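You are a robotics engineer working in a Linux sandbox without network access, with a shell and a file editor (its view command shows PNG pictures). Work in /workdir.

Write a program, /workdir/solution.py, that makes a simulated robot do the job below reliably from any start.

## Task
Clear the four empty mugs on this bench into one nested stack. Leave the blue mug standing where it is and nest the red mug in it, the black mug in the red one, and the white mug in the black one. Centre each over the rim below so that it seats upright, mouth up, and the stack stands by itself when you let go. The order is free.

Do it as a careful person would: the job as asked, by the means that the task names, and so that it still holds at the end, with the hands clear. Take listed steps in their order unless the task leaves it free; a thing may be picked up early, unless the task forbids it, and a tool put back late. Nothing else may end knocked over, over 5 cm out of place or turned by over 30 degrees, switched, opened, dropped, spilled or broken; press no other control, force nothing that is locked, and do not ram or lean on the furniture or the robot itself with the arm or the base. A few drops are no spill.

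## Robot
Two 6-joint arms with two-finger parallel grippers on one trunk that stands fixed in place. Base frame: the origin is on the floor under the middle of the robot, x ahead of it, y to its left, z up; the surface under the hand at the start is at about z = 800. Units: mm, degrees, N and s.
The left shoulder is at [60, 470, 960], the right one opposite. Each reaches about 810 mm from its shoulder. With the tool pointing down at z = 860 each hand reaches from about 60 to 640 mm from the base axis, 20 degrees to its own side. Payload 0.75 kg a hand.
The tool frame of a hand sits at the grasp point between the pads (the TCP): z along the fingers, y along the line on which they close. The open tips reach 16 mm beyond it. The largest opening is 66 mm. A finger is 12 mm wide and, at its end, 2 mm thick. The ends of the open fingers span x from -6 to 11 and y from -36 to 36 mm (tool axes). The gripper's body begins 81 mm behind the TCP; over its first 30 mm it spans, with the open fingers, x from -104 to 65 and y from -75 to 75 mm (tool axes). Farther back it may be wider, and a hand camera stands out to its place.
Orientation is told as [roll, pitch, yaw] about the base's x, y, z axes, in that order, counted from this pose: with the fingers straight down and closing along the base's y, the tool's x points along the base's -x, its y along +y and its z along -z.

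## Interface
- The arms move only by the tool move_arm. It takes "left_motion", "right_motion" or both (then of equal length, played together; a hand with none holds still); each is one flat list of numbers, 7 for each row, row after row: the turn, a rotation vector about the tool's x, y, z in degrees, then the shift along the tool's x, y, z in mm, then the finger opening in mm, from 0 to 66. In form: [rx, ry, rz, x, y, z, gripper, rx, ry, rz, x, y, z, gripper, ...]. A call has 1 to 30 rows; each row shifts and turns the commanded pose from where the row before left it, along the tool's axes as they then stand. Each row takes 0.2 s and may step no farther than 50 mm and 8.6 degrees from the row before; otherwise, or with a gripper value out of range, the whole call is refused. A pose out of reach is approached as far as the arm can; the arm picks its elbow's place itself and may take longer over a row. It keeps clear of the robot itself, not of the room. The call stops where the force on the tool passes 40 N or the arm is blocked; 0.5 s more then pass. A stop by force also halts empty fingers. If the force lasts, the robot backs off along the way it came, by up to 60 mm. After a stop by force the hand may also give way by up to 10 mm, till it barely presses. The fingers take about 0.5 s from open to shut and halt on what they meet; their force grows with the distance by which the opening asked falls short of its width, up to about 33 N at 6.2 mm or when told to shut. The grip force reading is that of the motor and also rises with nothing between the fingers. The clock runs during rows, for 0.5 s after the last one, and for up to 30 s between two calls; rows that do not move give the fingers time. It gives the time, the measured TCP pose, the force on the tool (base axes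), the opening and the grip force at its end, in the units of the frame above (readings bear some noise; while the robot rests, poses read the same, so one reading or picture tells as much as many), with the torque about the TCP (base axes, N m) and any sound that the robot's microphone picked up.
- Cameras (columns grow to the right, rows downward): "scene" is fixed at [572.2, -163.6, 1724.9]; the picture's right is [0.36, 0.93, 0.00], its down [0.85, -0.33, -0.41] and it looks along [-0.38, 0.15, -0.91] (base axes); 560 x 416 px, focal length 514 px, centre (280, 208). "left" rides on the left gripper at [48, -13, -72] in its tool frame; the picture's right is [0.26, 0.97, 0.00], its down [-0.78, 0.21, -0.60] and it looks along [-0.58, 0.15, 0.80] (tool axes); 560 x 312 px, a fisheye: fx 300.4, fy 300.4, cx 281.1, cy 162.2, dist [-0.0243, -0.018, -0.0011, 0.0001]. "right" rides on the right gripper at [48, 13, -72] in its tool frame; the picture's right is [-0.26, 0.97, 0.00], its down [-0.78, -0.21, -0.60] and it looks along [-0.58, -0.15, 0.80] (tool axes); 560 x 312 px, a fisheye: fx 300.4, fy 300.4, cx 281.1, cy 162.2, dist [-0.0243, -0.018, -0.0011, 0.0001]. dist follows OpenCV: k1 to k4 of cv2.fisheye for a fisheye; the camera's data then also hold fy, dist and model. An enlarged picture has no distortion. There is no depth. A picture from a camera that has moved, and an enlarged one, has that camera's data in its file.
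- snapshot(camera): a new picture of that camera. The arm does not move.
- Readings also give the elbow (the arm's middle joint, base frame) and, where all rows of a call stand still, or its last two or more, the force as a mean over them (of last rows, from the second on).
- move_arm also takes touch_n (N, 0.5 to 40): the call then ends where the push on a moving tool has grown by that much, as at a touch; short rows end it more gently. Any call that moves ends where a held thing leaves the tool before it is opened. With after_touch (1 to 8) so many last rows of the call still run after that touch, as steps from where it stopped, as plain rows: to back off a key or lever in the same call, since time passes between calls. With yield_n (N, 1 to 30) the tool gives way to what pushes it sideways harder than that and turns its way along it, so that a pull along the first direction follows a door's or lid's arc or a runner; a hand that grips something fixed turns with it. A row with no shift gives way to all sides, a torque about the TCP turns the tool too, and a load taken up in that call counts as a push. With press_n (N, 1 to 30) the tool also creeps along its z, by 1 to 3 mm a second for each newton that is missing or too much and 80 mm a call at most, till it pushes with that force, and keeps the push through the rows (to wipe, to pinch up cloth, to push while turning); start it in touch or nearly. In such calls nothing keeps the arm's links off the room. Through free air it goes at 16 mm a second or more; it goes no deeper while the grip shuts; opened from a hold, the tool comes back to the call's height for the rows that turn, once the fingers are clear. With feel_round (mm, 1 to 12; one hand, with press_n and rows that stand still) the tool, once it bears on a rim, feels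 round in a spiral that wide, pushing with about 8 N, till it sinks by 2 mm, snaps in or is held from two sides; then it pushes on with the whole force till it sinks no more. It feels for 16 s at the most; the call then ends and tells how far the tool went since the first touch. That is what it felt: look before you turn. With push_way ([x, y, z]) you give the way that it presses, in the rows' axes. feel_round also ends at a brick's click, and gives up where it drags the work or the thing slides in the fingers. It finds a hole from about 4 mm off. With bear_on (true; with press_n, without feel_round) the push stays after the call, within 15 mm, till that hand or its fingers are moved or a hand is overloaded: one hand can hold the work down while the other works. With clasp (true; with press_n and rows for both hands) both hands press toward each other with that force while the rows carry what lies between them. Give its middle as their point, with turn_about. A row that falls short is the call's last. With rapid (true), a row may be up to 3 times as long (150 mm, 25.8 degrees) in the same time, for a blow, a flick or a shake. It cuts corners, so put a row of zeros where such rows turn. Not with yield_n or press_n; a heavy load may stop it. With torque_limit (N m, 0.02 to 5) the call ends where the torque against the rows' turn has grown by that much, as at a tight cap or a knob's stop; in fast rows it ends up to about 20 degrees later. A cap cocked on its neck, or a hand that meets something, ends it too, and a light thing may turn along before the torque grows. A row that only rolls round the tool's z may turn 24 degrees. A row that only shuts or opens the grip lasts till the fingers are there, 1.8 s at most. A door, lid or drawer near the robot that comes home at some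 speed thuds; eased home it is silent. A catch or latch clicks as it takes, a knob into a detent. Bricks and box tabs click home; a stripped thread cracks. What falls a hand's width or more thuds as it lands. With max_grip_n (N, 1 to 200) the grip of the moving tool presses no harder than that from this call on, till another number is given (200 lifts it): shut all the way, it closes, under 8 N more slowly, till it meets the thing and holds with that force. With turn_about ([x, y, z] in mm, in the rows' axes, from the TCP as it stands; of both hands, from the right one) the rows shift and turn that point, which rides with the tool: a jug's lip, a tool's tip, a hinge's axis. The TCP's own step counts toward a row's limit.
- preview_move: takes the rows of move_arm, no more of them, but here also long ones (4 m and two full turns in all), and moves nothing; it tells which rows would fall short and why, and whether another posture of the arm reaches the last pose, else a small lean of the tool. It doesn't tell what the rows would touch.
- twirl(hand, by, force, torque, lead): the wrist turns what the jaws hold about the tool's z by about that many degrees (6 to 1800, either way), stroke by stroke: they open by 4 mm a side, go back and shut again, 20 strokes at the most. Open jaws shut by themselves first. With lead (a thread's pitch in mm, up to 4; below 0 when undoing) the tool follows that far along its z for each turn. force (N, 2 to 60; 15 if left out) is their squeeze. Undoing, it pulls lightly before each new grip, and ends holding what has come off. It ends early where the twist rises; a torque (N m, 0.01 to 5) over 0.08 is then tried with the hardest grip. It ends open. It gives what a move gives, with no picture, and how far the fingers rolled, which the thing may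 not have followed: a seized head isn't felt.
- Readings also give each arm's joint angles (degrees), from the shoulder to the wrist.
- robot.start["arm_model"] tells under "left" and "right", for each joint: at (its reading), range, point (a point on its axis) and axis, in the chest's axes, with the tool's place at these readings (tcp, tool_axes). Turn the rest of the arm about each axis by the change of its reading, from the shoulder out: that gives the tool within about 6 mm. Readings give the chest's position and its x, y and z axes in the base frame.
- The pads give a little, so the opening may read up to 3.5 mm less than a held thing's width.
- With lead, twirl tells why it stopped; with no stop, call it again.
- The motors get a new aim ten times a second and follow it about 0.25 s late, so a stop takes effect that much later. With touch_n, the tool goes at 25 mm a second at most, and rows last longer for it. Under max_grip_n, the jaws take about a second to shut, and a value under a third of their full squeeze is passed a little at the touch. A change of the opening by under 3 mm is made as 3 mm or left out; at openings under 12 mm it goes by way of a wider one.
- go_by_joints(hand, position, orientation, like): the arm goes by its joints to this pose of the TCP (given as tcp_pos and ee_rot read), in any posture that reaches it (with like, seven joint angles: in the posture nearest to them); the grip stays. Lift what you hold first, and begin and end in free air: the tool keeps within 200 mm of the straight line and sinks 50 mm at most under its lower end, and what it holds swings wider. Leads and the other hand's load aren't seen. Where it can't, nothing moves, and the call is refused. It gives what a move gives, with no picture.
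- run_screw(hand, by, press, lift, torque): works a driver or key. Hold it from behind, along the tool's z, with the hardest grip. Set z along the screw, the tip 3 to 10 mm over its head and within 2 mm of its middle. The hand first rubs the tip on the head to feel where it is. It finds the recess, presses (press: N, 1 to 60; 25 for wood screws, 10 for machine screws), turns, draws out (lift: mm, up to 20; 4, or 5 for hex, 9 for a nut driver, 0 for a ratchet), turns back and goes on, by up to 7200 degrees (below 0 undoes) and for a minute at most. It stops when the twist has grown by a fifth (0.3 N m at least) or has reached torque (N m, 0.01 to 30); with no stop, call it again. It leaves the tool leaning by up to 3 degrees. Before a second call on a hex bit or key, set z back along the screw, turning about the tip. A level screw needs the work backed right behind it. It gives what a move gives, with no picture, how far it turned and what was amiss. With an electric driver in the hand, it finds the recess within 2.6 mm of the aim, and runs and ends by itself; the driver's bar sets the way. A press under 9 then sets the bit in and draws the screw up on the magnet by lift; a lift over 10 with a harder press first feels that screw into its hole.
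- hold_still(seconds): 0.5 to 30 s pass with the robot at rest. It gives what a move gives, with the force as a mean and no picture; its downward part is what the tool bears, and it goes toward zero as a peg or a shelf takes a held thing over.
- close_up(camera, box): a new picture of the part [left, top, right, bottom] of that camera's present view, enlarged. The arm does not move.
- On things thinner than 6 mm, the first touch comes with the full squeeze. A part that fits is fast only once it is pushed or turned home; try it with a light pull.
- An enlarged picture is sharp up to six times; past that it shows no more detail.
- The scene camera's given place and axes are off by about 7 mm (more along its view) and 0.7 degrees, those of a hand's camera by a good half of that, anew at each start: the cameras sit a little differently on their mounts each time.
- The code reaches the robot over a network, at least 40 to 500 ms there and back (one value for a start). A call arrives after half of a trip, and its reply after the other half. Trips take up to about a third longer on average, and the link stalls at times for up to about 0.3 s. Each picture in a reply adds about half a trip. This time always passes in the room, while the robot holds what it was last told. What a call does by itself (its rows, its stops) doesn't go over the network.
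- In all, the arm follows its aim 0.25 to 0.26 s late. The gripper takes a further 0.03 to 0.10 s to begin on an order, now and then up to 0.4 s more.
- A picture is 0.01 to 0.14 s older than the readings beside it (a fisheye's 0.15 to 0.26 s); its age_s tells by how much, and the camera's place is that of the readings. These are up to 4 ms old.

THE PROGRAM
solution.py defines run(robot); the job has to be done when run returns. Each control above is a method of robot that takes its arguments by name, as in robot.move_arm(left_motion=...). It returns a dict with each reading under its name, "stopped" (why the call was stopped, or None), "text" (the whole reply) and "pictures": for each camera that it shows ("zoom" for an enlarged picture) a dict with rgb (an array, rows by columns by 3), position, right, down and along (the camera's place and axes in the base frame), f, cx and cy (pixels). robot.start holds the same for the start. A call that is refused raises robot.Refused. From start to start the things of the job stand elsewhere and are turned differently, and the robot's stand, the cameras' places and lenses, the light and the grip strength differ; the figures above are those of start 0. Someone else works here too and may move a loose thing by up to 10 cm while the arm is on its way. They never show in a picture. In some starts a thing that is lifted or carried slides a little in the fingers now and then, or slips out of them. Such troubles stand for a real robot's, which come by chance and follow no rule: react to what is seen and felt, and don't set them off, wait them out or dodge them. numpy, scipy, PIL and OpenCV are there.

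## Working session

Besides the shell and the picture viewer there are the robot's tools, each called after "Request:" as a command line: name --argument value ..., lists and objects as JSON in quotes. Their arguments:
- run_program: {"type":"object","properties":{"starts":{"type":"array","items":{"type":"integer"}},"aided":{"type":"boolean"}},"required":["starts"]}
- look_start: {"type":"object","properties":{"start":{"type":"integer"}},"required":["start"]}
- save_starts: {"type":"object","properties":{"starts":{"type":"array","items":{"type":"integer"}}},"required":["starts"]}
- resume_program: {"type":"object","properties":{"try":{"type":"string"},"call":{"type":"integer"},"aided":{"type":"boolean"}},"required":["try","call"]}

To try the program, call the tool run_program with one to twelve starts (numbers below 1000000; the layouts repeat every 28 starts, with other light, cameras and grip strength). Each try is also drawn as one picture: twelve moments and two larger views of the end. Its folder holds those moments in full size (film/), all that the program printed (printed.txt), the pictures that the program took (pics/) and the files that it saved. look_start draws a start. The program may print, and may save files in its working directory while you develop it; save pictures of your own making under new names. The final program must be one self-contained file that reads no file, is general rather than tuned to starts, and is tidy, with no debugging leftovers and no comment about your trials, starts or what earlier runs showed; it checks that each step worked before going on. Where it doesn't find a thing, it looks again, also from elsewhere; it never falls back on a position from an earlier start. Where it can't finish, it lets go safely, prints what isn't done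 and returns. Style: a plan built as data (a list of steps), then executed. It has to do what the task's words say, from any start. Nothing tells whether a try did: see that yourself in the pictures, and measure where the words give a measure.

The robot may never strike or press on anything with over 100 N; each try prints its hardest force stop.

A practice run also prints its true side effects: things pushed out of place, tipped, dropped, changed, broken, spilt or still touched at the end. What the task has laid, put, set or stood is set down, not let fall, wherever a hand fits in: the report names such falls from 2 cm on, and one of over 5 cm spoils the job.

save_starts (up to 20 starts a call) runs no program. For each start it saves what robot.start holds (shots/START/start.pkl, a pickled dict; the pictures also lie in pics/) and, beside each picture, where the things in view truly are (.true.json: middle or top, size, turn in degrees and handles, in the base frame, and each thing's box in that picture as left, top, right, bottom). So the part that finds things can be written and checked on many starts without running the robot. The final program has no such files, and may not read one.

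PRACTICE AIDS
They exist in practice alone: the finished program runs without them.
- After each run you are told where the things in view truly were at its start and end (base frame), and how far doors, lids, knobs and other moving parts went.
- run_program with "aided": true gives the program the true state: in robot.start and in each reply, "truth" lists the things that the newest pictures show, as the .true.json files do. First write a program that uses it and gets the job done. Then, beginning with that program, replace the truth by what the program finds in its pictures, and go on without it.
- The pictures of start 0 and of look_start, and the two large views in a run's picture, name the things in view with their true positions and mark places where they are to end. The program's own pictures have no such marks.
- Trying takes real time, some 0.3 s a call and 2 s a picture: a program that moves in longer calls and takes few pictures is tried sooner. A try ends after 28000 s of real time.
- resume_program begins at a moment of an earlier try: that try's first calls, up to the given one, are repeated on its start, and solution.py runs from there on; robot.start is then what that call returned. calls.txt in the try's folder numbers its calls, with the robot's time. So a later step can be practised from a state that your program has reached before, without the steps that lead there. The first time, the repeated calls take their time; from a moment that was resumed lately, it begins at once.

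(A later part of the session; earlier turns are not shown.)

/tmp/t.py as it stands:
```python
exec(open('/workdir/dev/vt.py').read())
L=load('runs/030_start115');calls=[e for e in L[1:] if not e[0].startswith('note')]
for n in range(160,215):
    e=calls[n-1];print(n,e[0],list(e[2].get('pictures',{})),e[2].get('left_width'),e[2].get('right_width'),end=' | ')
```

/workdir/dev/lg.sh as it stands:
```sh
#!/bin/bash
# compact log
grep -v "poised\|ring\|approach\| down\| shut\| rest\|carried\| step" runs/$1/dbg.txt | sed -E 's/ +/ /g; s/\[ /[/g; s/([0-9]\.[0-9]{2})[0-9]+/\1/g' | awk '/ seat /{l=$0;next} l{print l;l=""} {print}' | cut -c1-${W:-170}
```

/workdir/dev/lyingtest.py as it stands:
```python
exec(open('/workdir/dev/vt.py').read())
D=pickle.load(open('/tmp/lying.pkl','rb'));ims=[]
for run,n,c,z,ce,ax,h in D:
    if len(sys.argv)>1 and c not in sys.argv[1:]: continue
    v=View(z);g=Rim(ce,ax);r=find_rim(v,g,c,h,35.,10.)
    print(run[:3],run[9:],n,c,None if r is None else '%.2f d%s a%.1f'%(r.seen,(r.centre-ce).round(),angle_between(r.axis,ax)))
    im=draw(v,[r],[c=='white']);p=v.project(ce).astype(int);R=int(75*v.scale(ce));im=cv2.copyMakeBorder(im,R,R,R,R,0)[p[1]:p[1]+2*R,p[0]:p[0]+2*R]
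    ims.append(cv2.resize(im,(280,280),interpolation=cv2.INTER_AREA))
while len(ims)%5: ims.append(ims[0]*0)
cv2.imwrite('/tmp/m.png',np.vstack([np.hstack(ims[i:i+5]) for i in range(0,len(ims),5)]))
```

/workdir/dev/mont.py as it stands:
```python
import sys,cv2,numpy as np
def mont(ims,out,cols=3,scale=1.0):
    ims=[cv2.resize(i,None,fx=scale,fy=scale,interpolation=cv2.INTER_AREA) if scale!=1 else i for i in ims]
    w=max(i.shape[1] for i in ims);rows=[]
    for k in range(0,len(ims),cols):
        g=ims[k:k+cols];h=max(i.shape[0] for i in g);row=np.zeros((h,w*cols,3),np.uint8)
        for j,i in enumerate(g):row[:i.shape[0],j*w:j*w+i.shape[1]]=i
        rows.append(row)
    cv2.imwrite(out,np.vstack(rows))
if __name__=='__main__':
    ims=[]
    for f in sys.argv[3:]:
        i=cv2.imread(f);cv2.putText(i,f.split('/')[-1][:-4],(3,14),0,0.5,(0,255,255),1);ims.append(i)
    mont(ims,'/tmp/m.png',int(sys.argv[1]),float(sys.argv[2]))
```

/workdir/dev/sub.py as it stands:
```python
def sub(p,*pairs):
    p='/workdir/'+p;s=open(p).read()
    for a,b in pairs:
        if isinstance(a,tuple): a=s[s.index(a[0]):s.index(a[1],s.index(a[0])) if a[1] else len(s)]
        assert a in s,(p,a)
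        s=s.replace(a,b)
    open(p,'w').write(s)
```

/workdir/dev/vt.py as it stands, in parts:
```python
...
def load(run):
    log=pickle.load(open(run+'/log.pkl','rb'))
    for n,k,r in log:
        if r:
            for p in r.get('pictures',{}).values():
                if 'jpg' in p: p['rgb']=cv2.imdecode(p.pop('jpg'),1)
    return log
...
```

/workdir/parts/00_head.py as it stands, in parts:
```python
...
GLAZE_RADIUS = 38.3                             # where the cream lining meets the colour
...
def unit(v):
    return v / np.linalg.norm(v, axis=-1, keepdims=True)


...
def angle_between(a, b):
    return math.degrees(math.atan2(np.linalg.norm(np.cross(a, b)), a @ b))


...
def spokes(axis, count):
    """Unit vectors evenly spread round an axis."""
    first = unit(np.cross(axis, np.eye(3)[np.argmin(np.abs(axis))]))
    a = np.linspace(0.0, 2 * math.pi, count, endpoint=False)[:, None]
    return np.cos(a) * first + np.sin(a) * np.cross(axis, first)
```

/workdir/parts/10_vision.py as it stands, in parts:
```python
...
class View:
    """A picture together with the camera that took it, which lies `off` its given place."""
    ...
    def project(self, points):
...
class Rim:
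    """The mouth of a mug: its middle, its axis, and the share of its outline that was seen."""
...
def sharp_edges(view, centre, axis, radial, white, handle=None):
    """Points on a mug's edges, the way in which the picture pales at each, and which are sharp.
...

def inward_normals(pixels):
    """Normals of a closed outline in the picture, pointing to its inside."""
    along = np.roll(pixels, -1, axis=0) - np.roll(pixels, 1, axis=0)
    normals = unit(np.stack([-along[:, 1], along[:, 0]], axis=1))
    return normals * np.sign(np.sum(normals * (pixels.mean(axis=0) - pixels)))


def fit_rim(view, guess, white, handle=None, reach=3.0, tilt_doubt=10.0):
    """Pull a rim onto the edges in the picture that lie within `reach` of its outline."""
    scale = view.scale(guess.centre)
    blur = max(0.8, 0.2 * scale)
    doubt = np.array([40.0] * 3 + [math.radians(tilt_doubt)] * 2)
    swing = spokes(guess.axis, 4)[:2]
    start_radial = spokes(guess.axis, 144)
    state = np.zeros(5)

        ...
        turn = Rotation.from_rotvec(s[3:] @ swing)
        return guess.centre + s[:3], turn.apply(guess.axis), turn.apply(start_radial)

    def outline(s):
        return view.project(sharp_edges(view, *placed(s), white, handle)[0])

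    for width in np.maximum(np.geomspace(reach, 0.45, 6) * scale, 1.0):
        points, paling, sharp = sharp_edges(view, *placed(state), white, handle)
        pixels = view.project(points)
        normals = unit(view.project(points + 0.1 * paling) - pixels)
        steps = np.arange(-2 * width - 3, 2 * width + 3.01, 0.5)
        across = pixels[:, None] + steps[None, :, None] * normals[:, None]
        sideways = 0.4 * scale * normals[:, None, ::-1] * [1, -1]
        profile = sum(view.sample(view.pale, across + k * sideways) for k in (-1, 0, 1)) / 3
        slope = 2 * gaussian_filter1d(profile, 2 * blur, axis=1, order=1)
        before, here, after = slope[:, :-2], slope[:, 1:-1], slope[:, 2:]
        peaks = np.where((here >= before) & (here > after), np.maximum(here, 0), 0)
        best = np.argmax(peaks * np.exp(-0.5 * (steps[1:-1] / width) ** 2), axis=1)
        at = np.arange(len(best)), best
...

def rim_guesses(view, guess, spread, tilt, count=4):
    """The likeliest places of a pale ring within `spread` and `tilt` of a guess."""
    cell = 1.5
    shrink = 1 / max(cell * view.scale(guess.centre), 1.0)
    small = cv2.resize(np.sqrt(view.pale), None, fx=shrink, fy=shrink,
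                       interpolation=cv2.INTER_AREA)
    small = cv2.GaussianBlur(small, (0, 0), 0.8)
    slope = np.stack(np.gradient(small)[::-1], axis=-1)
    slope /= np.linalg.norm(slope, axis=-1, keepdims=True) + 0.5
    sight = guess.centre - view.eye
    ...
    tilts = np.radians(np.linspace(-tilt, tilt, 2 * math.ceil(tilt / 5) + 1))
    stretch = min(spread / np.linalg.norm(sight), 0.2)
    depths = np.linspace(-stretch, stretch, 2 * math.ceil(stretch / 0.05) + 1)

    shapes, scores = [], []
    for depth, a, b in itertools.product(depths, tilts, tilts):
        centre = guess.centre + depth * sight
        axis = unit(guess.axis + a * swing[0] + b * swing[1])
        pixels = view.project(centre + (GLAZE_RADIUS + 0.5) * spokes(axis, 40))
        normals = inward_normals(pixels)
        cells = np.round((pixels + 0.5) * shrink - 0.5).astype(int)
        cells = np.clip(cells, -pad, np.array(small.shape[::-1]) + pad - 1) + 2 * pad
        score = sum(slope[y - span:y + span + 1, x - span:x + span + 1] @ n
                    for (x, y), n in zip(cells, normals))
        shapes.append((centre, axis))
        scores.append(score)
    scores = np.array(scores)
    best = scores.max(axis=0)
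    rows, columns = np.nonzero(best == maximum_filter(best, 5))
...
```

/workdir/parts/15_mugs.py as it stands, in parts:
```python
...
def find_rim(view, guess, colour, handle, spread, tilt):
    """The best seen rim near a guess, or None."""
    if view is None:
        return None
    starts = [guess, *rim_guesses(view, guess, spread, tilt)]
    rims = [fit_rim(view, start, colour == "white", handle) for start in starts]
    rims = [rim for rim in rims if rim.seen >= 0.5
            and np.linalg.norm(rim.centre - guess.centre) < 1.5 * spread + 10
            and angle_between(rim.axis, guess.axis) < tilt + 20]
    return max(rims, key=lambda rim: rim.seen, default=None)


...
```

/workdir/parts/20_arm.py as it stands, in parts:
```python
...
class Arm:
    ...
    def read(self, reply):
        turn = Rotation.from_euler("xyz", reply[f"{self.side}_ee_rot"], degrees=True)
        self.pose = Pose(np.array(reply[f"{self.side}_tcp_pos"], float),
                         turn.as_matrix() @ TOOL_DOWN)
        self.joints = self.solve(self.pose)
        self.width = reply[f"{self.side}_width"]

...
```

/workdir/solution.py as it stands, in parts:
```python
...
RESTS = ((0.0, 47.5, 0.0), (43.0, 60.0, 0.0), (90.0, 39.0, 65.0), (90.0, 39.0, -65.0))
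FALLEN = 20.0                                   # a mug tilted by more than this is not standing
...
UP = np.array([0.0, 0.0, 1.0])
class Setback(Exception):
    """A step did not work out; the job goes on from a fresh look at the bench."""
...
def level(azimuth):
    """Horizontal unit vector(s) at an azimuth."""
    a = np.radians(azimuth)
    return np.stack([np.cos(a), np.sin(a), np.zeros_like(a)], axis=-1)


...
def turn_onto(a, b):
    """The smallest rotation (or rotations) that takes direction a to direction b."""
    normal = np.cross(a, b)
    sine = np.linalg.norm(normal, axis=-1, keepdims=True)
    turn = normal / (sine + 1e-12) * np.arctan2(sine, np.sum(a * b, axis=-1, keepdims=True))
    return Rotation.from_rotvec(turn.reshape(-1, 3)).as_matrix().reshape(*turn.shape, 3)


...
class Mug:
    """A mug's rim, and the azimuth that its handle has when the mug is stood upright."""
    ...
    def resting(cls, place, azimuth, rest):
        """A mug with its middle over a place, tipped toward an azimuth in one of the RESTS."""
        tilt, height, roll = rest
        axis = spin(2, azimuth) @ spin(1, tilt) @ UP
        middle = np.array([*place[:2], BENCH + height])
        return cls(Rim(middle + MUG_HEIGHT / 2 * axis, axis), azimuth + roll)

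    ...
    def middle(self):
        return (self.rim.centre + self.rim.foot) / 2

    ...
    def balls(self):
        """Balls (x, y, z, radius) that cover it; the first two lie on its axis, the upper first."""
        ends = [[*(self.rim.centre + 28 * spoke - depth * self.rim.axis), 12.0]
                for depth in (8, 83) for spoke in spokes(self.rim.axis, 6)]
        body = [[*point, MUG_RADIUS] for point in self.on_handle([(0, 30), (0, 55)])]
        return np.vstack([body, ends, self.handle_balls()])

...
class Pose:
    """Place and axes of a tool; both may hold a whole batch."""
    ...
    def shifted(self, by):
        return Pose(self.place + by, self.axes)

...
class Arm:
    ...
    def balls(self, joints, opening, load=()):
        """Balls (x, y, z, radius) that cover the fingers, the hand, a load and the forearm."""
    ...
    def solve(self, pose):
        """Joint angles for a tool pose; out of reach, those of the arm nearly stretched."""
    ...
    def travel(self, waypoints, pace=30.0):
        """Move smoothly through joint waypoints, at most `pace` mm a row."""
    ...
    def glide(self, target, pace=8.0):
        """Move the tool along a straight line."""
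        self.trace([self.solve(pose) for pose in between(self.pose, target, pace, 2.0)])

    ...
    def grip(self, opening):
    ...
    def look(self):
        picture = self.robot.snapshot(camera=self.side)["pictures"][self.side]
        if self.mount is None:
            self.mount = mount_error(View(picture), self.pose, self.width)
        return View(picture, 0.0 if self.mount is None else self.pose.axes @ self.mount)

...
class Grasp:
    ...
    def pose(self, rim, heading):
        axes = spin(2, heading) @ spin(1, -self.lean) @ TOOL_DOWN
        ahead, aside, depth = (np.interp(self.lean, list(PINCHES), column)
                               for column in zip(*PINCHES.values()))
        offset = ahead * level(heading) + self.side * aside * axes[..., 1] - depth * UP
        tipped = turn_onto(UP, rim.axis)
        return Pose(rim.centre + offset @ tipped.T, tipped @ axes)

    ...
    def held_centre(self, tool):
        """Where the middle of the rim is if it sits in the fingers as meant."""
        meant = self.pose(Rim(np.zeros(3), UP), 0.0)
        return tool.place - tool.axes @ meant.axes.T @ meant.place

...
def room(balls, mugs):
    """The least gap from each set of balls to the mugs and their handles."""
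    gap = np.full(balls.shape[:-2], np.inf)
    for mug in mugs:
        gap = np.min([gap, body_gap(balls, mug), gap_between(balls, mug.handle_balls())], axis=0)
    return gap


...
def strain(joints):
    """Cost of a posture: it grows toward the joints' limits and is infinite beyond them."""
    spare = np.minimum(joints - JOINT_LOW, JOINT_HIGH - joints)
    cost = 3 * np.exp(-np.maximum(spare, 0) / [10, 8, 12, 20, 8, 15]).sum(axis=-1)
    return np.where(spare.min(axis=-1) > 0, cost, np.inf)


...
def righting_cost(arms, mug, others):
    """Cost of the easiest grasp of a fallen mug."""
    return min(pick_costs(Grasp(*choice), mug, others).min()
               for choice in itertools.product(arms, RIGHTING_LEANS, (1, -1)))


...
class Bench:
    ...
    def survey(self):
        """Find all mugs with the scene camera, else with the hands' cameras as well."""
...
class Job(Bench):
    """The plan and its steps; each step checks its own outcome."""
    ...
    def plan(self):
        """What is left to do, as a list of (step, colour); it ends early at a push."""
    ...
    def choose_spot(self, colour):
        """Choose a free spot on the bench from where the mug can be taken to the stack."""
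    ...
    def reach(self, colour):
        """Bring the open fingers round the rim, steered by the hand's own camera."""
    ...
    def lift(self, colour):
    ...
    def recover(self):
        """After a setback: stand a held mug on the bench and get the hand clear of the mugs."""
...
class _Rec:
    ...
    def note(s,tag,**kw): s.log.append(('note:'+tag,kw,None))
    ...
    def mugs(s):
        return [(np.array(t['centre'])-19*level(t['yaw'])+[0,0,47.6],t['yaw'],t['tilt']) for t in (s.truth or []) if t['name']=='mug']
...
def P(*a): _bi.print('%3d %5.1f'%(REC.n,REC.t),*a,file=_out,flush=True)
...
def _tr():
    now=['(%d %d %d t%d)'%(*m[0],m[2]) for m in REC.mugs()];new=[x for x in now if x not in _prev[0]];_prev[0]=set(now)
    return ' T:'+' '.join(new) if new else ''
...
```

```bash
cd /workdir && cat dev/sub.py dev/bench.py dev/bench2.py dev/mkbench.py | head -90; ls /tmp/*.pkl; nproc
```

```text
def sub(p,*pairs):
    p='/workdir/'+p;s=open(p).read()
    for a,b in pairs:
        if isinstance(a,tuple): a=s[s.index(a[0]):s.index(a[1],s.index(a[0])) if a[1] else len(s)]
        assert a in s,(p,a)
        s=s.replace(a,b)
    open(p,'w').write(s)
exec(open('/workdir/dev/vt.py').read())
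from multiprocessing import Pool
seqs=pickle.load(open('/tmp/bench.pkl','rb'))
if len(sys.argv)>1: exec(open(sys.argv[1]).read())
def one(s):
    c=ORDER[s['storey']];out=[];prev=None;F=[f for f in s['frames']]
    for f in F[1:]:
        v=View(f['view']);rng=np.random.default_rng(f['n'])
        g=Rim(f['top'][0]+rng.normal(0,1.5,3),unit(f['top'][1]+rng.normal(0,.02,3)))
        r=find_rim(v,g,c,10,5);f['fit']=r
        if r is None: out.append([np.nan]*3);prev=None;continue
        R=Rotation.from_euler('xyz',f['rot'],degrees=True).as_matrix()
        if prev is not None and f['w']<12 and prev[0]['w']<12 and min(f['off'][2],prev[0]['off'][2])>2.5 and abs(f['w']-prev[0]['w'])<.3:
            p,pr,pR=prev;T=R@pR.T;ax=T@pr.axis
            arm=(pr.centre-np.mean([q['top'][0]-q['place'] for q in F[1:2]],0)-p['place'])
            foot=pr.foot+(f['place']-p['place'])+(ax-pr.axis)*-83
            out.append([np.linalg.norm(r.foot-foot),angle_between(ax,r.axis),r.seen])
        prev=f,r,R
    return np.array(out).reshape(-1,3)
with Pool(4) as P: R=P.map(one,seqs)
for k in (1,2,3):
    A=np.vstack([r for r,s in zip(R,seqs) if s['storey']==k]);bad=np.isnan(A[:,0]);A=A[~bad]
    print(ORDER[k],len(A),'lost',bad.sum(),'foot',np.percentile(A[:,0],[50,80,95]),'tilt',np.percentile(A[:,1],[50,80,95]),'seen',np.percentile(A[:,2],[5,50]))
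print(' '.join('%s/%d:%.1f'%(s['run'].replace('_start','s'),s['storey'],np.nanmedian(r[:,0])) for r,s in zip(R,seqs) if len(r) and np.nanmedian(r[:,0])>1.8))
exec(open('/workdir/dev/vt.py').read())
from multiprocessing import Pool
B=[b for b in pickle.load(open('/tmp/bench2.pkl','rb')) if b['seen']>.55]
if len(sys.argv)>1: exec(open(sys.argv[1]).read())
def one(b):
    v=View(b['view']);rng=np.random.default_rng(len(b["name"])+int(b["seen"]*1000));o=[];t=time.process_time()
    for i in range(8):
        r=find_rim(v,Rim(b['rim'][0]+rng.normal(0,12,3),unit(b['rim'][1]+rng.normal(0,.05,3))),'white' if b['white'] else 'red',35,10)
        o.append(-1 if r is None else np.linalg.norm(r.centre-b['rim'][0]))
    return o+[(time.process_time()-t)/8]
with Pool(2) as P: R=np.array(P.map(one,B))
t=R[:,-1].mean();R=R[:,:-1]
print(R.size,'lost',(R<0).sum(),'off>3',(R>3).sum(),'off>7',(R>7).sum(),'%.2fs'%t,[(b['name'].replace('_start','s'),b['lean'],int(((r<0)|(r>3)).sum())) for b,r in zip(B,R) if ((r<0)|(r>3)).any()])
# collect seat pictures -> /tmp/bench.pkl : sequences of (view, top fit, tool pose, width), with base view
exec(open('/workdir/dev/vt.py').read())
seqs=[]
for run in sorted(sum([glob.glob('/workdir/runs/'+a) for a in sys.argv[1:]],[])):
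    log=load(run);n=0;seq=None;last={};zoom=None
    for name,k,r in log[1:]:
        if r is not None:
            n+=1
            if 'left_tcp_pos' in r: last=r
            if name=='close_up': zoom=r['pictures']['zoom'];cam=k['camera'];truth=r.get('truth')
        elif name=='note:watch': seq=dict(run=run[14:],n=n,base_view=zoom,cam=cam,frames=[]);seqs.append(seq)
        elif name=='note:seat':
            s='left' if cam=='right' else 'right';seq['base']=k['base']
            seq['frames'].append(dict(n=n,view=zoom,top=k['top'],off=k['off'],axis=k['axis'],place=np.array(last[s+'_tcp_pos']),rot=last[s+'_ee_rot'],w=last[s+'_width'],truth=[t for t in truth or [] if t['name']=='mug']))
seqs=[s for s in seqs if len(s['frames'])>3]
for s in seqs: s['storey']=int(np.argmin(abs(LEVELS-s['frames'][-1]['place'][2]+(0 if s['frames'][-1]['w']<20 else 50))))
print([(s['run'][4:],s['storey'],len(s['frames'])) for s in seqs])
pickle.dump(seqs,open('/tmp/bench.pkl','wb'))
/tmp/M.pkl
/tmp/bench.pkl
/tmp/bench2.pkl
/tmp/cal.pkl
/tmp/fallen.pkl
/tmp/lying.pkl
/tmp/oval.pkl
/tmp/seat.pkl
/tmp/tilts.pkl
2
```

```bash
cd /workdir && cp -r parts /tmp/parts_ctx7a && sed -i "s/'white' if b\['white'\] else 'red',35,10)/'white' if b['white'] else 'red',None,35,10)/" dev/bench2.py && echo old && python3 dev/bench2.py && cat > /tmp/e.py <<'E'
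exec(open('/workdir/dev/sub.py').read())
sub('parts/10_vision.py',
(('def inward_normals','def fit_rim'),'''def in_picture(view, points, paling):
    """Pixels of points on edges, and the ways in which the picture pales there."""
    pixels = view.project(points)
    return pixels, unit(view.project(points + 0.1 * paling) - pixels)


'''),
('''        pixels = view.project(points)
        normals = unit(view.project(points + 0.1 * paling) - pixels)
        steps''','''        pixels, normals = in_picture(view, points, paling)
        steps'''),
('def rim_guesses(view, guess, spread, tilt, count=4):\n    """The likeliest places of a pale ring','def rim_guesses(view, guess, white, spread, tilt, count=4):\n    """The likeliest places of a rim'),
('''        pixels = view.project(centre + (GLAZE_RADIUS + 0.5) * spokes(axis, 40))
        normals = inward_normals(pixels)
''','''        points, paling, sharp = sharp_edges(view, centre, axis, spokes(axis, 40), white)
        pixels, normals = in_picture(view, points[sharp], paling[sharp])
'''),
('rim_guesses(view, guess, spread, tilt)]','rim_guesses(view, guess, colour == "white", spread, tilt)]'))
E
python3 /tmp/e.py; echo new; python3 dev/bench2.py; python3 dev/lyingtest.py
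```

```text
old
464 lost 8 off>3 0 off>7 0 0.23s [('013s10:146', 15.0, 1), ('013s16:118', 25.0, 1), ('014s10:199', 45.0, 1), ('014s15:70', 35.0, 2), ('014s21:65', 45.0, 1), ('014s21:75', 45.0, 1), ('014s21:113', 45.0, 1)]
new
464 lost 8 off>3 0 off>7 0 0.21s [('013s10:146', 15.0, 1), ('013s16:118', 25.0, 1), ('014s10:199', 45.0, 1), ('014s15:70', 35.0, 2), ('014s21:65', 45.0, 1), ('014s21:75', 45.0, 1), ('014s21:113', 45.0, 1)]
024 0 60 red 0.65 d[-1.  8. 13.] a3.4
024 12 34 red 0.67 d[ 2. -2. 10.] a1.9
026 11 43 red 0.61 d[ 2. 22.  3.] a5.7
026 11 114 red None
026 21 38 red 0.78 d[  1. -11.   3.] a3.2
026 21 116 red 0.61 d[-9. -9.  5.] a2.0
029 108 137 white None
029 108 158 white None
029 108 179 white None
030 114 191 white None
030 115 165 white 0.51 d[18. -0.  1.] a3.0
030 115 202 white 0.60 d[15. -2.  0.] a1.5
030 115 252 white NoneTraceback (most recent call last):
  File "/tmp/e.py", line 2, in <module>
    sub('parts/10_vision.py',
    ~~~^^^^^^^^^^^^^^^^^^^^^^
    (('def inward_normals','def fit_rim'),'''def in_picture(view, points, paling):
    ^^^^^^^^^^^^^^^^^^^^^^^^^^^^^^^^^^^^^^^^^^^^^^^^^^^^^^^^^^^^^^^^^^^^^^^^^^^^^^
    ...<15 lines>...
    '''),
    ^^^^^
    ('rim_guesses(view, guess, spread, tilt)]','rim_guesses(view, guess, colour == "white", spread, tilt)]'))
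    ^^^^^^^^^^^^^^^^^^^^^^^^^^^^^^^^^^^^^^^^^^^^^^^^^^^^^^^^^^^^^^^^^^^^^^^^^^^^^^^^^^^^^^^^^^^^^^^^^^^^^^^^^
  File "<string>", line 5, in sub
AssertionError: ('/workdir/parts/10_vision.py', 'rim_guesses(view, guess, spread, tilt)]')
```

```bash
cd /workdir && grep -n "rim_guesses" parts/*.py; sed -i "s/^('rim_guesses(view, guess, spread, tilt)\]'.*/('*rim_guesses(view, guess, spread, tilt)','*rim_guesses(view, guess, colour == \"white\", spread, tilt)'))/" /tmp/e.py; python3 - <<'E'
s=open('/workdir/parts/10_vision.py').read()
print(s.count('def inward_normals'), 'def fit_rim' in s, s.index('def inward_normals'), s.index('def fit_rim'), s.index('def rim_guesses'))
E
```

```text
parts/10_vision.py:196:def rim_guesses(view, guess, spread, tilt, count=4):
parts/15_mugs.py:31:    starts = [guess, *rim_guesses(view, guess, spread, tilt)]
1 True 5753 6075 9329
```

```bash
cd /workdir && python3 - <<'E'
s=open('/tmp/e.py').read()
i=s.rindex("('*rim_guesses(view")
s=s[:i]+")\nsub('parts/15_mugs.py',"+s[i:]
open('/tmp/e.py','w').write(s)
E
python3 /tmp/e.py; echo new; python3 dev/bench2.py; python3 dev/lyingtest.py; sed -i 's/rim_guesses(v,g,35/rim_guesses(v,g,c=="white",35/' /tmp/t.py
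```

```text
new
464 lost 10 off>3 0 off>7 0 0.21s [('013s10:108', 35.0, 2), ('013s10:146', 15.0, 1), ('013s16:118', 25.0, 1), ('013s4:99', 15.0, 1), ('014s15:70', 35.0, 1), ('014s21:65', 45.0, 1), ('014s21:75', 45.0, 1), ('014s21:113', 45.0, 1), ('014s4:99', 15.0, 1)]
024 0 60 red 0.64 d[-1.  8. 13.] a3.4
024 12 34 red 0.67 d[ 2. -2. 10.] a1.9
026 11 43 red 0.62 d[ 2. 22.  3.] a5.8
026 11 114 red None
026 21 38 red 0.78 d[  1. -11.   3.] a3.2
026 21 116 red 0.60 d[-10.  -9.   7.] a2.6
029 108 137 white None
029 108 158 white None
029 108 179 white None
030 114 191 white None
030 115 165 white 0.54 d[18. -0.  1.] a3.0
030 115 202 white 0.62 d[15. -2.  0.] a1.5
030 115 252 white None
```

```bash
cd /workdir && cat > /tmp/t.py <<'E'
exec(open('/workdir/dev/vt.py').read())
D=pickle.load(open('/tmp/lying.pkl','rb'));ims=[]
for run,n,c,z,ce,ax,h in D:
    v=View(z);out=[]
    for k in range(4):
        rng=np.random.default_rng(k);g=Rim(ce+rng.normal(0,7,3),unit(ax+rng.normal(0,.05,3)))
        rs=[fit_rim(v,s,c=='white',h) for s in [g,*rim_guesses(v,g,c=='white',35.,10.)]]
        r=max(rs,key=lambda r:r.seen);out.append('%.2f %s %2d'%(r.seen,(r.centre-ce).round().astype(int),angle_between(r.axis,ax)))
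    print(run[:3],n,c,' | '.join(out))
E
python3 /tmp/t.py
```

```text
024 60 red 0.64 [-1  8 13]  3 | 0.65 [-1  8 13]  3 | 0.64 [-1  8 13]  3 | 0.52 [ 0 12 22]  2
024 34 red 0.67 [ 2 -2 10]  1 | 0.69 [ 2 -2 10]  1 | 0.67 [ 2 -2 10]  1 | 0.67 [ 2 -2 10]  1
026 43 red 0.61 [ 2 22  3]  5 | 0.61 [ 2 22  3]  5 | 0.63 [ 2 23  2]  3 | 0.61 [ 2 22  3]  5
026 114 red 0.44 [ 6 11 -1]  3 | 0.56 [ 6 10 -1]  3 | 0.45 [ 6 11 -1]  3 | 0.39 [-8  3 14]  5
026 38 red 0.78 [  1 -11   3]  3 | 0.78 [  1 -11   3]  3 | 0.78 [  1 -11   3]  3 | 0.77 [  1 -11   3]  3
026 116 red 0.62 [-9 -9  5]  2 | 0.60 [-10  -9   7]  2 | 0.60 [-10  -9   7]  2 | 0.60 [-10  -9   7]  2
029 137 white 0.24 [26 17 25] 47 | 0.20 [ 4 18  4] 12 | 0.21 [ 3 16 13] 20 | 0.22 [ 4 17  4] 12
029 158 white 0.28 [0 5 6]  7 | 0.25 [4 3 7]  6 | 0.24 [  9 -11  35] 13 | 0.28 [0 5 6]  7
029 179 white 0.28 [19  8 20] 40 | 0.38 [10 14  6]  9 | 0.23 [11 21  6] 11 | 0.35 [11 17  5] 10
030 191 white 0.49 [4 2 3]  2 | 0.48 [4 2 3]  2 | 0.49 [4 2 3]  2 | 0.48 [4 2 3]  2
030 165 white 0.52 [18  0  1]  2 | 0.51 [18  0  1]  3 | 0.51 [18  0  1]  2 | 0.56 [18  0  1]  3
030 202 white 0.60 [15 -2  0]  1 | 0.62 [15 -2  0]  1 | 0.62 [15 -2  0]  1 | 0.62 [15 -2  0]  1
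030 252 white 0.42 [  4   1 -10] 19 | 0.40 [ 0  3 -3] 16 | 0.39 [ 0  3 -3] 16 | 0.46 [ 4  1 -9] 22
```

```bash
cd /workdir && cat > /tmp/e.py <<'E'
exec(open('/workdir/dev/sub.py').read())
sub('parts/15_mugs.py',
('''    rims = [rim for rim in rims if rim.seen >= 0.5
''','''    least = 0.4 if angle_between(guess.axis, UP) > FALLEN else 0.5     # a fallen lip is shaded
    rims = [rim for rim in rims if rim.seen >= least
'''))
E
python3 /tmp/e.py; cat > dev/drophook.py <<'E'
# practice only: tips mugs over and rights them again
_DBG=DBG
def DBG(tag,job,*a):
    _DBG(tag,job,*a)
    if tag in ('lifted','carried'):
        h=job.holder;REC.hold_still(seconds=0.5);h.look();g=job.transfer.grasp
        REC.note('inhand',tag_=tag,side=h.side,lean=g.lean,gside=g.side,place=h.pose.place,axes=h.pose.axes,mount=h.mount,colour=job.held[0],w=h.width,handle=job.held[1].handle-job.transfer.pick_heading);P('inhand',_tr())
def _drop(job,k):
    h=job.holder;rng=np.random.default_rng(int(abs(REC.start['left_tcp_pos'][0])*10)+k)
    foot=job.transfer.grasp.held_centre(h.pose)-95*UP
    for it in range(400):
        az=rng.uniform(0,360);T=turn_onto(UP,unit(UP+2.*level(az)));goal=foot+14*UP-40*level(az)
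        p=Pose(goal+T@(h.pose.place-foot),T@h.pose.axes);q=h.solve(p);m=Mug.resting(goal+70*level(az),az,RESTS[2])
        if np.isfinite(strain(q)) and m.middle[0]>300 and room(h.balls(q,40,h.load),job.mugs.values())>10 and min(np.linalg.norm((m.middle-o.middle)[:2]) for o in job.mugs.values())>115 and (it>300 or righting_cost(job.arms,m,list(job.mugs.values()))<np.inf): break
    P('DROP',round(az));h.travel([q],20.);h.grip(60.);h.glide(h.pose.shifted(-60*h.pose.axes[:,2]));raise Setback('practice drop')
def _run(robot):
    job=Job(robot);todo=list(PRACTICE)
    for _ in range(14):
        try:
            job.recover();job.survey()
            if all(m.tilt<FALLEN for m in job.mugs.values()):
                if not todo: return
                c=todo.pop(0);job.choose_spot(c);job.reach(c);job.lift(c);_drop(job,len(todo))
            for step,c in job.plan():
                getattr(job,step)(c)
                if step=='review': break
        except (Setback,robot.Refused) as s:
            print('Setback:',s);DBG('SETBACK',job,s)
            if 'not found' in str(s): return
PRACTICE=('white','black','white','black')
E
cat dev/build.sh; sh dev/build.sh dev/drophook.py; python3 -c "import ast;ast.parse(open('solution.py').read())"
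```

```text
#!/bin/bash
cd /workdir; cat parts/*.py dev/hook.py $@ > solution.py; python3 -m py_compile solution.py
```

Request:
run_program --starts '[0,5,9,14]' --aided true

```text
start 0: the program ran to its end; ended at 472 s after 328 calls; force stops 1, the hardest at 44 N; side effects: mug4 tipped; picture: runs/031_start0/film.png
truly, at the start (base frame, mm): mug middle [371.0, 93.0, 847.0], turned 118.0 degrees; mug middle [321.0, -98.0, 847.0], turned -125.0 degrees; mug middle [473.0, -83.0, 847.0], turned 122.0 degrees; mug middle [302.0, -249.0, 847.0], turned 161.0 degrees; blue second plug middle [552.0, 108.0, 807.0], turned 0.0 degrees; rehearsal cassette middle [557.0, -250.0, 805.0], turned -89.0 degrees; blue patch lead middle [590.0, -37.0, 804.0]; session bench purple drawer middle [406.0, -80.0, 678.0], slid to 0.0 (shut 0.0, open 340.0); old drive middle [607.0, -410.0, 873.0], turned -90.0 degrees; blue first plug middle [627.0, 118.0, 807.0], turned 0.0 degrees
truly, at the end (base frame, mm): mug middle [371.0, 93.0, 847.0], turned 118.0 degrees; mug middle [314.0, -98.0, 847.0], turned -118.0 degrees; mug middle [499.0, -164.0, 831.0], turned 12.0 degrees; mug middle [302.0, -215.0, 847.0], turned 47.0 degrees; red foam windscreen middle [552.0, -525.0, 835.0]; green preamp end plug middle [537.0, 502.0, 810.0], turned 0.0 degrees; old drive middle [609.0, -436.0, 873.0], turned -84.0 degrees
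truly, parts that move: session bench purple drawer slides from 0 (shut) to 340 (open) mm: 0 at the start, 0 to 0 on the way, 0 at the end; lead tester test button slides from 0 (shut) to 3 (open) mm: -0 at the start, -0 to -0 on the way, -0 at the end; lead tester power switch turns from 0 (shut) to 50 (open) degrees: -0 at the start, -0 to -0 on the way, -0 at the end; cassette record key slides from 0 (shut) to 3 (open) mm: -0 at the start, -0 to -0 on the way, -0 at the end
Setback: practice drop
Setback: practice drop
Setback: the black mug is not where it was
Setback: the right arm was stopped (stopped in row 13 (right hand): the force on the tool passed its limit at 44 N (the readings are from after the stop); the commanded pose is now the measured one)
Setback: practice drop
Setback: not found: the black mug

start 5: the program ran to its end; ended at 403 s after 258 calls; force stops 1, the hardest at 40 N; side effects: mug2 tipped; picture: runs/031_start5/film.png
truly, at the start (base frame, mm): mug middle [345.0, 146.0, 847.0], turned -144.0 degrees; mug middle [339.0, 4.0, 847.0], turned -11.0 degrees; mug middle [512.0, -29.0, 847.0], turned -81.0 degrees; mug middle [365.0, -180.0, 847.0], turned -54.0 degrees; session bench purple drawer middle [456.0, -80.0, 678.0], slid to 0.0 (shut 0.0, open 340.0)
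truly, at the end (base frame, mm): mug middle [345.0, 146.0, 847.0], turned -144.0 degrees; mug middle [339.0, 4.0, 847.0], turned -11.0 degrees; mug middle [419.0, 51.0, 847.0], turned 174.0 degrees
truly, parts that move: session bench purple drawer slides from 0 (shut) to 340 (open) mm: 0 at the start, 0 to 0 on the way, -0 at the end; session bench grey drawer slides from 0 (shut) to 340 (open) mm: 0 at the start, 0 to 0 on the way, 0 at the end; lead tester test button slides from 0 (shut) to 3 (open) mm: -0 at the start, -0 to -0 on the way, -0 at the end; preamp power switch turns from 0 (shut) to 50 (open) degrees: -0 at the start, -0 to -0 on the way, -0 at the end; session bench black drawer slides from 0 (shut) to 340 (open) mm: 0 at the start, 0 to 0 on the way, 0 at the end
Setback: practice drop
Setback: practice drop
Setback: practice drop
Setback: not found: the white mug

start 9: the program ran to its end; ended at 566 s after 332 calls; force stops 0; side effects: none; picture: runs/031_start9/film.png
truly, at the start (base frame, mm): mug middle [319.0, 175.0, 847.0], turned 106.0 degrees; mug middle [304.0, -69.0, 847.0], turned 25.0 degrees; mug middle [462.0, -35.0, 847.0], turned 90.0 degrees; mug middle [410.0, -372.0, 847.0], turned -45.0 degrees; rehearsal cassette middle [557.0, -200.0, 805.0], turned -89.0 degrees; old drive middle [607.0, -360.0, 873.0], turned -90.0 degrees; blue second plug middle [552.0, 158.0, 807.0], turned 0.0 degrees; blue patch lead middle [590.0, 13.0, 804.0]; blank cassette middle [647.0, -210.0, 805.0], turned -86.0 degrees; session bench purple drawer middle [406.0, -30.0, 678.0], slid to 0.0 (shut 0.0, open 340.0)
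truly, at the end (base frame, mm): mug middle [319.0, 175.0, 847.0], turned 106.0 degrees; mug middle [298.0, -72.0, 847.0], turned 25.0 degrees; mug middle [446.0, -57.0, 847.0], turned 89.0 degrees; mug middle [393.0, -310.0, 847.0], turned 87.0 degrees; red foam windscreen middle [552.0, -475.0, 835.0]
truly, parts that move: session bench purple drawer slides from 0 (shut) to 340 (open) mm: 0 at the start, 0 to 0 on the way, 0 at the end; television remote mute button slides from 0 (shut) to 3 (open) mm: -0 at the start, -0 to -0 on the way, -0 at the end; session bench grey drawer slides from 0 (shut) to 340 (open) mm: 0 at the start, 0 to 0 on the way, 0 at the end; television remote power button slides from 0 (shut) to 3 (open) mm: -0 at the start, -0 to -0 on the way, -0 at the end; television remote source button slides from 0 (shut) to 3 (open) mm: -0 at the start, -0 to -0 on the way, -0 at the end; battery tester test button slides from 0 (shut) to 3 (open) mm: -0 at the start, -0 to -0 on the way, -0 at the end; lead tester test button slides from 0 (shut) to 3 (open) mm: -0 at the start, -0 to -0 on the way, -0 at the end; lead tester power switch turns from 0 (shut) to 50 (open) degrees: -0 at the start, -0 to -0 on the way, -0 at the end
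Setback: practice drop
Setback: practice drop
Setback: practice drop
Setback: practice drop

start 14: the program ran to its end; ended at 740 s after 357 calls; force stops 0; side effects: mug2 tipped; picture: runs/031_start14/film.png
truly, at the start (base frame, mm): mug middle [432.0, 232.0, 847.0], turned -13.0 degrees; mug middle [287.0, -59.0, 847.0], turned 15.0 degrees; mug middle [473.0, -66.0, 847.0], turned -5.0 degrees; mug middle [364.0, -292.0, 847.0], turned -118.0 degrees; rehearsal cassette middle [557.0, -200.0, 805.0], turned -89.0 degrees; blue second plug middle [552.0, 158.0, 807.0], turned 0.0 degrees; old drive middle [607.0, -360.0, 873.0], turned -90.0 degrees; blue patch lead middle [590.0, 13.0, 804.0]; blank cassette middle [647.0, -210.0, 805.0], turned -86.0 degrees; session bench purple drawer middle [406.0, -30.0, 678.0], slid to 0.0 (shut 0.0, open 340.0)
truly, at the end (base frame, mm): mug middle [432.0, 232.0, 847.0], turned -13.0 degrees; mug middle [287.0, -59.0, 847.0], turned 15.0 degrees; mug middle [473.0, -66.0, 847.0], turned -5.0 degrees; mug middle [329.0, -281.0, 831.0], turned -69.0 degrees; rehearsal cassette middle [557.0, -200.0, 805.0], turned -89.0 degrees; red foam windscreen middle [552.0, -475.0, 835.0]; old drive middle [607.0, -360.0, 873.0], turned -90.0 degrees; session bench grey drawer middle [406.0, -567.0, 678.0], slid to 0.0 (shut 0.0, open 340.0); session bench purple drawer middle [406.0, -30.0, 678.0], slid to 0.0 (shut 0.0, open 340.0)
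truly, parts that move: session bench purple drawer slides from 0 (shut) to 340 (open) mm: 0 at the start, 0 to 0 on the way, 0 at the end; session bench grey drawer slides from 0 (shut) to 340 (open) mm: 0 at the start, 0 to 0 on the way, 0 at the end; television remote mute button slides from 0 (shut) to 3 (open) mm: -0 at the start, -0 to -0 on the way, -0 at the end; television remote source button slides from 0 (shut) to 3 (open) mm: -0 at the start, -0 to -0 on the way, -0 at the end
Setback: practice drop
Setback: the white mug is not where it was
Setback: the right arm fell short
Setback: the right arm fell short
Setback: the right arm fell short
Setback: the right arm fell short
Setback: the white mug is not where it was
Setback: the right arm fell short
Setback: the right arm fell short
Setback: the right arm fell short
Setback: the right arm fell short
Setback: the right arm fell short
Setback: the right arm fell short
Setback: the right arm fell short
```

```bash
cd /workdir && for r in 0 5; do echo == $r; W=165 sh dev/lg.sh 031_start$r | grep -v "inhand $" | tail -n +4; done
```

```text
== 0
 21 32.5 inhand T:(317 -254 921 t0)
 21 32.5 DROP 288
 24 42.2 SETBACK practice drop tcp [382.5 -325. 897.7] w60.3 F[-12. 3. 4.]
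 39 54.0 survey black [486 -99 895] h122 t0 blue [337 -85 895] h236 t0 red [385 74 895] h118 t0 white [363 -301 839] h-92 t90 T:(314 -276 878 t89)
 39 54.0 choose right 35.0 1 30.0 120.0 goal [340. -240. 895.] cost4.5
 50 83.3 lifted tcp [358.4 -276.6 950.2] w7.0 F[-2. 0. -12.]
 52 84.5 inhand T:(319 -276 957 t83)
 56 95.3 inhand T:(331 -244 924 t2)
 74 111.9 survey white [333 -243 895] h4 t0 black [480 -102 895] h122 t0 red [379 71 895] h118 t0 blue [331 -87 895] h236 t0 T:(332 -240 894 t0)
 80 111.9 survey white [333 -243 895] h4 t0 black [480 -102 895] h122 t0 red [379 71 895] h118 t0 blue [331 -87 895] h236 t0 
 80 111.9 choose right 15.0 -1 30.0 -10.0 goal [480. -120. 895.] cost2.1
 91 151.1 lifted tcp [503.9 -124.5 915.5] w4.4 F[3. 2. -9.]
 93 152.2 inhand T:(486 -94 929 t3)
 93 152.2 DROP 268
 96 162.7 SETBACK practice drop tcp [488.8 -196.5 883.8] w59.9 F[13. 5. -10.]
114 171.6 survey white [334 -240 895] h4 t0 blue [324 -84 895] h244 t0 red [380 75 895] h118 t0 black [499 -150 839] h-103 t90 T:(322 -81 894 t0) (461 -117 878 t89)
114 171.6 choose right 55.0 1 20.0 110.0 goal [480. -120. 895.] cost10.9
120 201.5 SETBACK the black mug is not where it was tcp [531.5 -191.5 842.9] w41.4 F[4. -2. 7.]
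136 211.3 survey white [334 -240 895] h4 t0 blue [324 -84 895] h244 t0 red [380 75 895] h118 t0 black [499 -150 839] h-103 t90 
136 211.3 choose right 45.0 1 20.0 110.0 goal [480. -120. 895.] cost11.5
148 251.6 lifted tcp [508. -128.7 946.6] w8.1 F[-2. 0. -12.]
150 252.7 inhand T:(465 -119 954 t84)
154 264.1 inhand T:(478 -125 917 t8)
173 278.6 survey white [334 -242 895] h4 t0 black [483 -129 895] h352 t0 red [380 73 895] h118 t0 blue [324 -85 895] h244 t0 T:(482 -127 894 t0)
180 278.6 survey white [334 -242 895] h4 t0 black [483 -129 895] h350 t0 red [380 73 895] h118 t0 blue [324 -85 895] h244 t0 
180 278.6 choose right 15.0 1 120.0 120.0 goal [320. -240. 895.] cost1.9
187 309.4 lifted tcp [298. -257.6 919. ] w5.2 F[1. -0. -13.]
189 310.5 inhand T:(328 -238 930 t1)
189 310.5 DROP 174
190 314.1 SETBACK the right arm was stopped (stopped in row 13 (right hand): the force on the tool passed its limit at 44 N (the readings are from after the stop); t
193 320.1 inhand T:(304 -223 932 t32)
216 336.4 survey black [483 -128 895] h352 t0 blue [324 -85 895] h244 t0 white [292 -229 895] h46 t0 red [380 74 895] h118 t0 T:(289 -228 894 t0)
216 336.4 choose right 15.0 -1 -20.0 -10.0 goal [480. -120. 895.] cost1.9
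226 373.3 lifted tcp [474.1 -163.4 908.9] w4.4 F[-1. -0. -13.]
228 374.4 inhand T:(487 -129 922 t3)
228 374.4 DROP 302
231 384.1 SETBACK practice drop tcp [501.1 -224.5 888.5] w60.3 F[-3. 1. -7.]
328 471.5 SETBACK not found: the black mug 
== 5
 20 32.3 inhand T:(352 -159 924 t2)
 20 32.3 DROP 285
 23 42.6 SETBACK practice drop tcp [343.6 -260.6 903.2] w59.8 F[-3. 2. -12.]
 40 54.6 survey black [503 -7 895] h278 t0 red [356 162 895] h216 t0 blue [318 13 895] h350 t0 white [328 -280 839] h-16 t90 T:(324 -241 878 t89)
 40 54.6 choose right -30.0 1 60.0 -60.0 goal [340. -140. 895.] cost3.4
 50 86.1 lifted tcp [313.5 -282.3 942.6] w6.2 F[-3. 2. -13.]
 52 87.4 inhand T:(321 -241 948 t86)
 56 100.3 inhand T:(348 -144 920 t7)
 74 114.2 survey white [345 -148 895] h222 t0 black [508 -12 895] h278 t0 red [361 156 895] h216 t0 blue [322 8 895] h350 t0 T:(346 -149 894 t0)
 80 114.2 survey white [345 -148 895] h222 t0 black [508 -12 895] h278 t0 red [361 156 895] h216 t0 blue [322 8 895] h350 t0 
 80 114.2 choose left 35.0 1 -30.0 0.0 goal [480. 40. 895.] cost4.6
 92 154.9 lifted tcp [528. 15. 920.5] w7.0 F[10. -9. -9.]
 94 156.2 inhand T:(510 -13 927 t0)
 94 156.2 DROP 68
 97 166.8 SETBACK practice drop tcp [522.4 84.9 883.7] w60.0 F[15. -10. -9.]
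112 176.8 survey white [344 -147 895] h222 t0 blue [321 8 895] h350 t0 red [360 157 895] h216 t0 black [512 39 839] h46 t90 T:(529 -7 878 t89)
112 176.8 choose left -45.0 -1 -40.0 80.0 goal [440. 60. 895.] cost9.8
124 217.4 lifted tcp [497.2 20.4 944.7] w5.5 F[18. -10. -7.]
126 218.6 inhand T:(528 -14 939 t74)
131 235.3 inhand T:(434 48 912 t2)
150 247.5 survey white [345 -148 895] h222 t0 red [361 156 895] h216 t0 black [437 48 895] h174 t0 blue [322 8 895] h350 t0 T:(437 49 894 t0)
155 247.5 survey white [345 -148 895] h222 t0 red [361 156 895] h216 t0 black [437 48 895] h174 t0 blue [322 8 895] h350 t0 
155 247.5 choose right 15.0 -1 90.0 90.0 goal [340. -140. 895.] cost1.3
170 286.8 lifted tcp [386.3 -146. 918.8] w3.8 F[-1. -1. -14.]
172 288.0 inhand T:(350 -147 928 t0)
172 288.0 DROP 181
175 299.4 SETBACK practice drop tcp [279.5 -168.2 951.7] w60.2 F[5. 13. -6.]
258 402.8 SETBACK not found: the white mug 
```

```bash
cd /workdir && for r in 14; do echo == $r; W=165 sh dev/lg.sh 031_start$r | grep -v "inhand $" | head -24; done; grep -A3 approach runs/031_start14/dbg.txt | sed -n 5,22p | cut -c1-170
```

```text
== 14
 13 8.9 survey white [359 -266 895] h242 t0 black [446 -52 895] h354 t0 red [409 253 895] h346 t0 blue [258 -50 895] h14 t0 T:(413 236 894 t0) (268 -63 894 t0) (454 
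 13 8.9 choose right 15.0 1 -40.0 -30.0 goal [340. -240. 895.] cost1.4
 26 43.0 lifted tcp [394.5 -248.6 912. ] w4.2 F[0. -0. -13.]
 28 44.2 inhand T:(375 -274 910 t3)
 28 44.2 DROP 194
 33 70.0 SETBACK practice drop tcp [288.3 -263.5 934.7] w60.0 F[4. 12. -9.]
 54 90.7 survey black [450 -56 895] h354 t0 red [413 250 895] h346 t0 blue [262 -53 895] h14 t0 white [268 -276 839] h-94 t90 T:(322 -263 878 t89)
 54 90.7 choose right -45.0 -1 80.0 -40.0 goal [340. -240. 895.] cost6.1
 57 121.3 SETBACK the white mug is not where it was tcp [212.6 -275.4 894.4] w42.0 F[0. 4. 6.]
 75 133.1 survey black [450 -56 895] h354 t0 red [413 250 895] h346 t0 blue [262 -53 895] h14 t0 white [269 -276 839] h-94 t90 
 75 133.1 choose right 45.0 1 -100.0 -20.0 goal [380. -240. 895.] cost6.5
 84 176.3 SETBACK the right arm fell short tcp [223.5 -309.2 875.6] w42.0 F[-1. -1. 5.]
104 192.9 survey red [411 247 895] h346 t0 black [449 -59 895] h354 t0 blue [260 -57 895] h14 t0 white [266 -279 839] h-94 t90 
104 192.9 choose right 55.0 1 -100.0 -50.0 goal [340. -240. 895.] cost6.9
113 238.0 SETBACK the right arm fell short tcp [221.8 -312.1 871.3] w42.0 F[-0. -1. 5.]
134 254.6 survey black [448 -66 895] h354 t0 red [411 240 895] h346 t0 blue [260 -63 895] h14 t0 white [266 -286 839] h-94 t90 
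134 254.6 choose right 35.0 1 -90.0 -60.0 goal [340. -240. 895.] cost7.8
137 294.6 SETBACK the right arm fell short tcp [211.1 -296.5 893.5] w42.0 F[0. -0. 6.]
158 311.9 survey black [448 -66 895] h354 t0 red [411 240 895] h346 t0 blue [260 -63 895] h14 t0 white [266 -286 839] h-94 t90 
158 311.9 choose right -30.0 -1 90.0 -20.0 goal [340. -240. 895.] cost8.0
160 342.9 SETBACK the right arm fell short tcp [212.2 -305.3 894.6] w42.0 F[0. -1. 5.]
180 353.8 survey black [448 -66 895] h354 t0 red [411 240 895] h346 t0 blue [260 -63 895] h14 t0 white [266 -286 839] h-94 t90 
180 353.8 choose right -45.0 -1 80.0 -40.0 goal [340. -240. 895.] cost8.4
183 383.5 SETBACK the white mug is not where it was tcp [207.4 -286. 890.2] w42.0 F[0. 6. 7.]
 25  41.0 shut tcp [ 395.6 -248.3  882. ] w4.5 F[-6. -4.  5.]
--
 79 169.7 approach seen0.52 skew [-53.9 -19. ] centre [ 267.7 -296.   830.6] move [ -3.9 -21.2 -10.2] 
 82 172.8 approach seen0.68 skew [-54.  -18.8] centre [ 266.7 -295.1  831.8] move [ 0.4  1.  -0.7] 
 84 176.3 SETBACK the right arm fell short tcp [ 223.5 -309.2  875.6] w42.0 F[-1. -1.  5.]
 93 192.9 ring scene white [ 246.4 -307.6 1240.7] 0.19
 94 192.9 ring scene blue [ 344.   -55.9 1125.2] 0.40
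--
108 231.3 approach seen0.69 skew [-53.7 -19.4] centre [ 265.7 -293.6  830.5] move [ -0.5 -12.4  -5.5] 
111 234.1 approach seen0.62 skew [-53.8 -19.3] centre [ 265.2 -292.8  831.4] move [0.3 0.5 2. ] 
113 238.0 SETBACK the right arm fell short tcp [ 221.8 -312.1  871.3] w42.0 F[-0. -1.  5.]
122 254.6 ring scene white [ 497.6 -749.   308.1] 0.81
123 254.6 ring scene white [ 253.1  301.4 1243.5] 0.14
--
230 480.2 approach seen0.70 skew [-53.8 -19.3] centre [ 265.7 -293.4  830.8] move [-0.9 -9.2 -3.6] 
233 483.0 approach seen0.57 skew [-53.8 -19.2] centre [ 265.1 -292.4  831.4] move [ 0.7  5.  -0.4] 
235 486.9 SETBACK the right arm fell short tcp [ 223.9 -313.4  871.2] w42.0 F[ 0. -1.  5.]
244 503.7 ring scene black [ 343.1  -69.2 1125.9] 0.42
```

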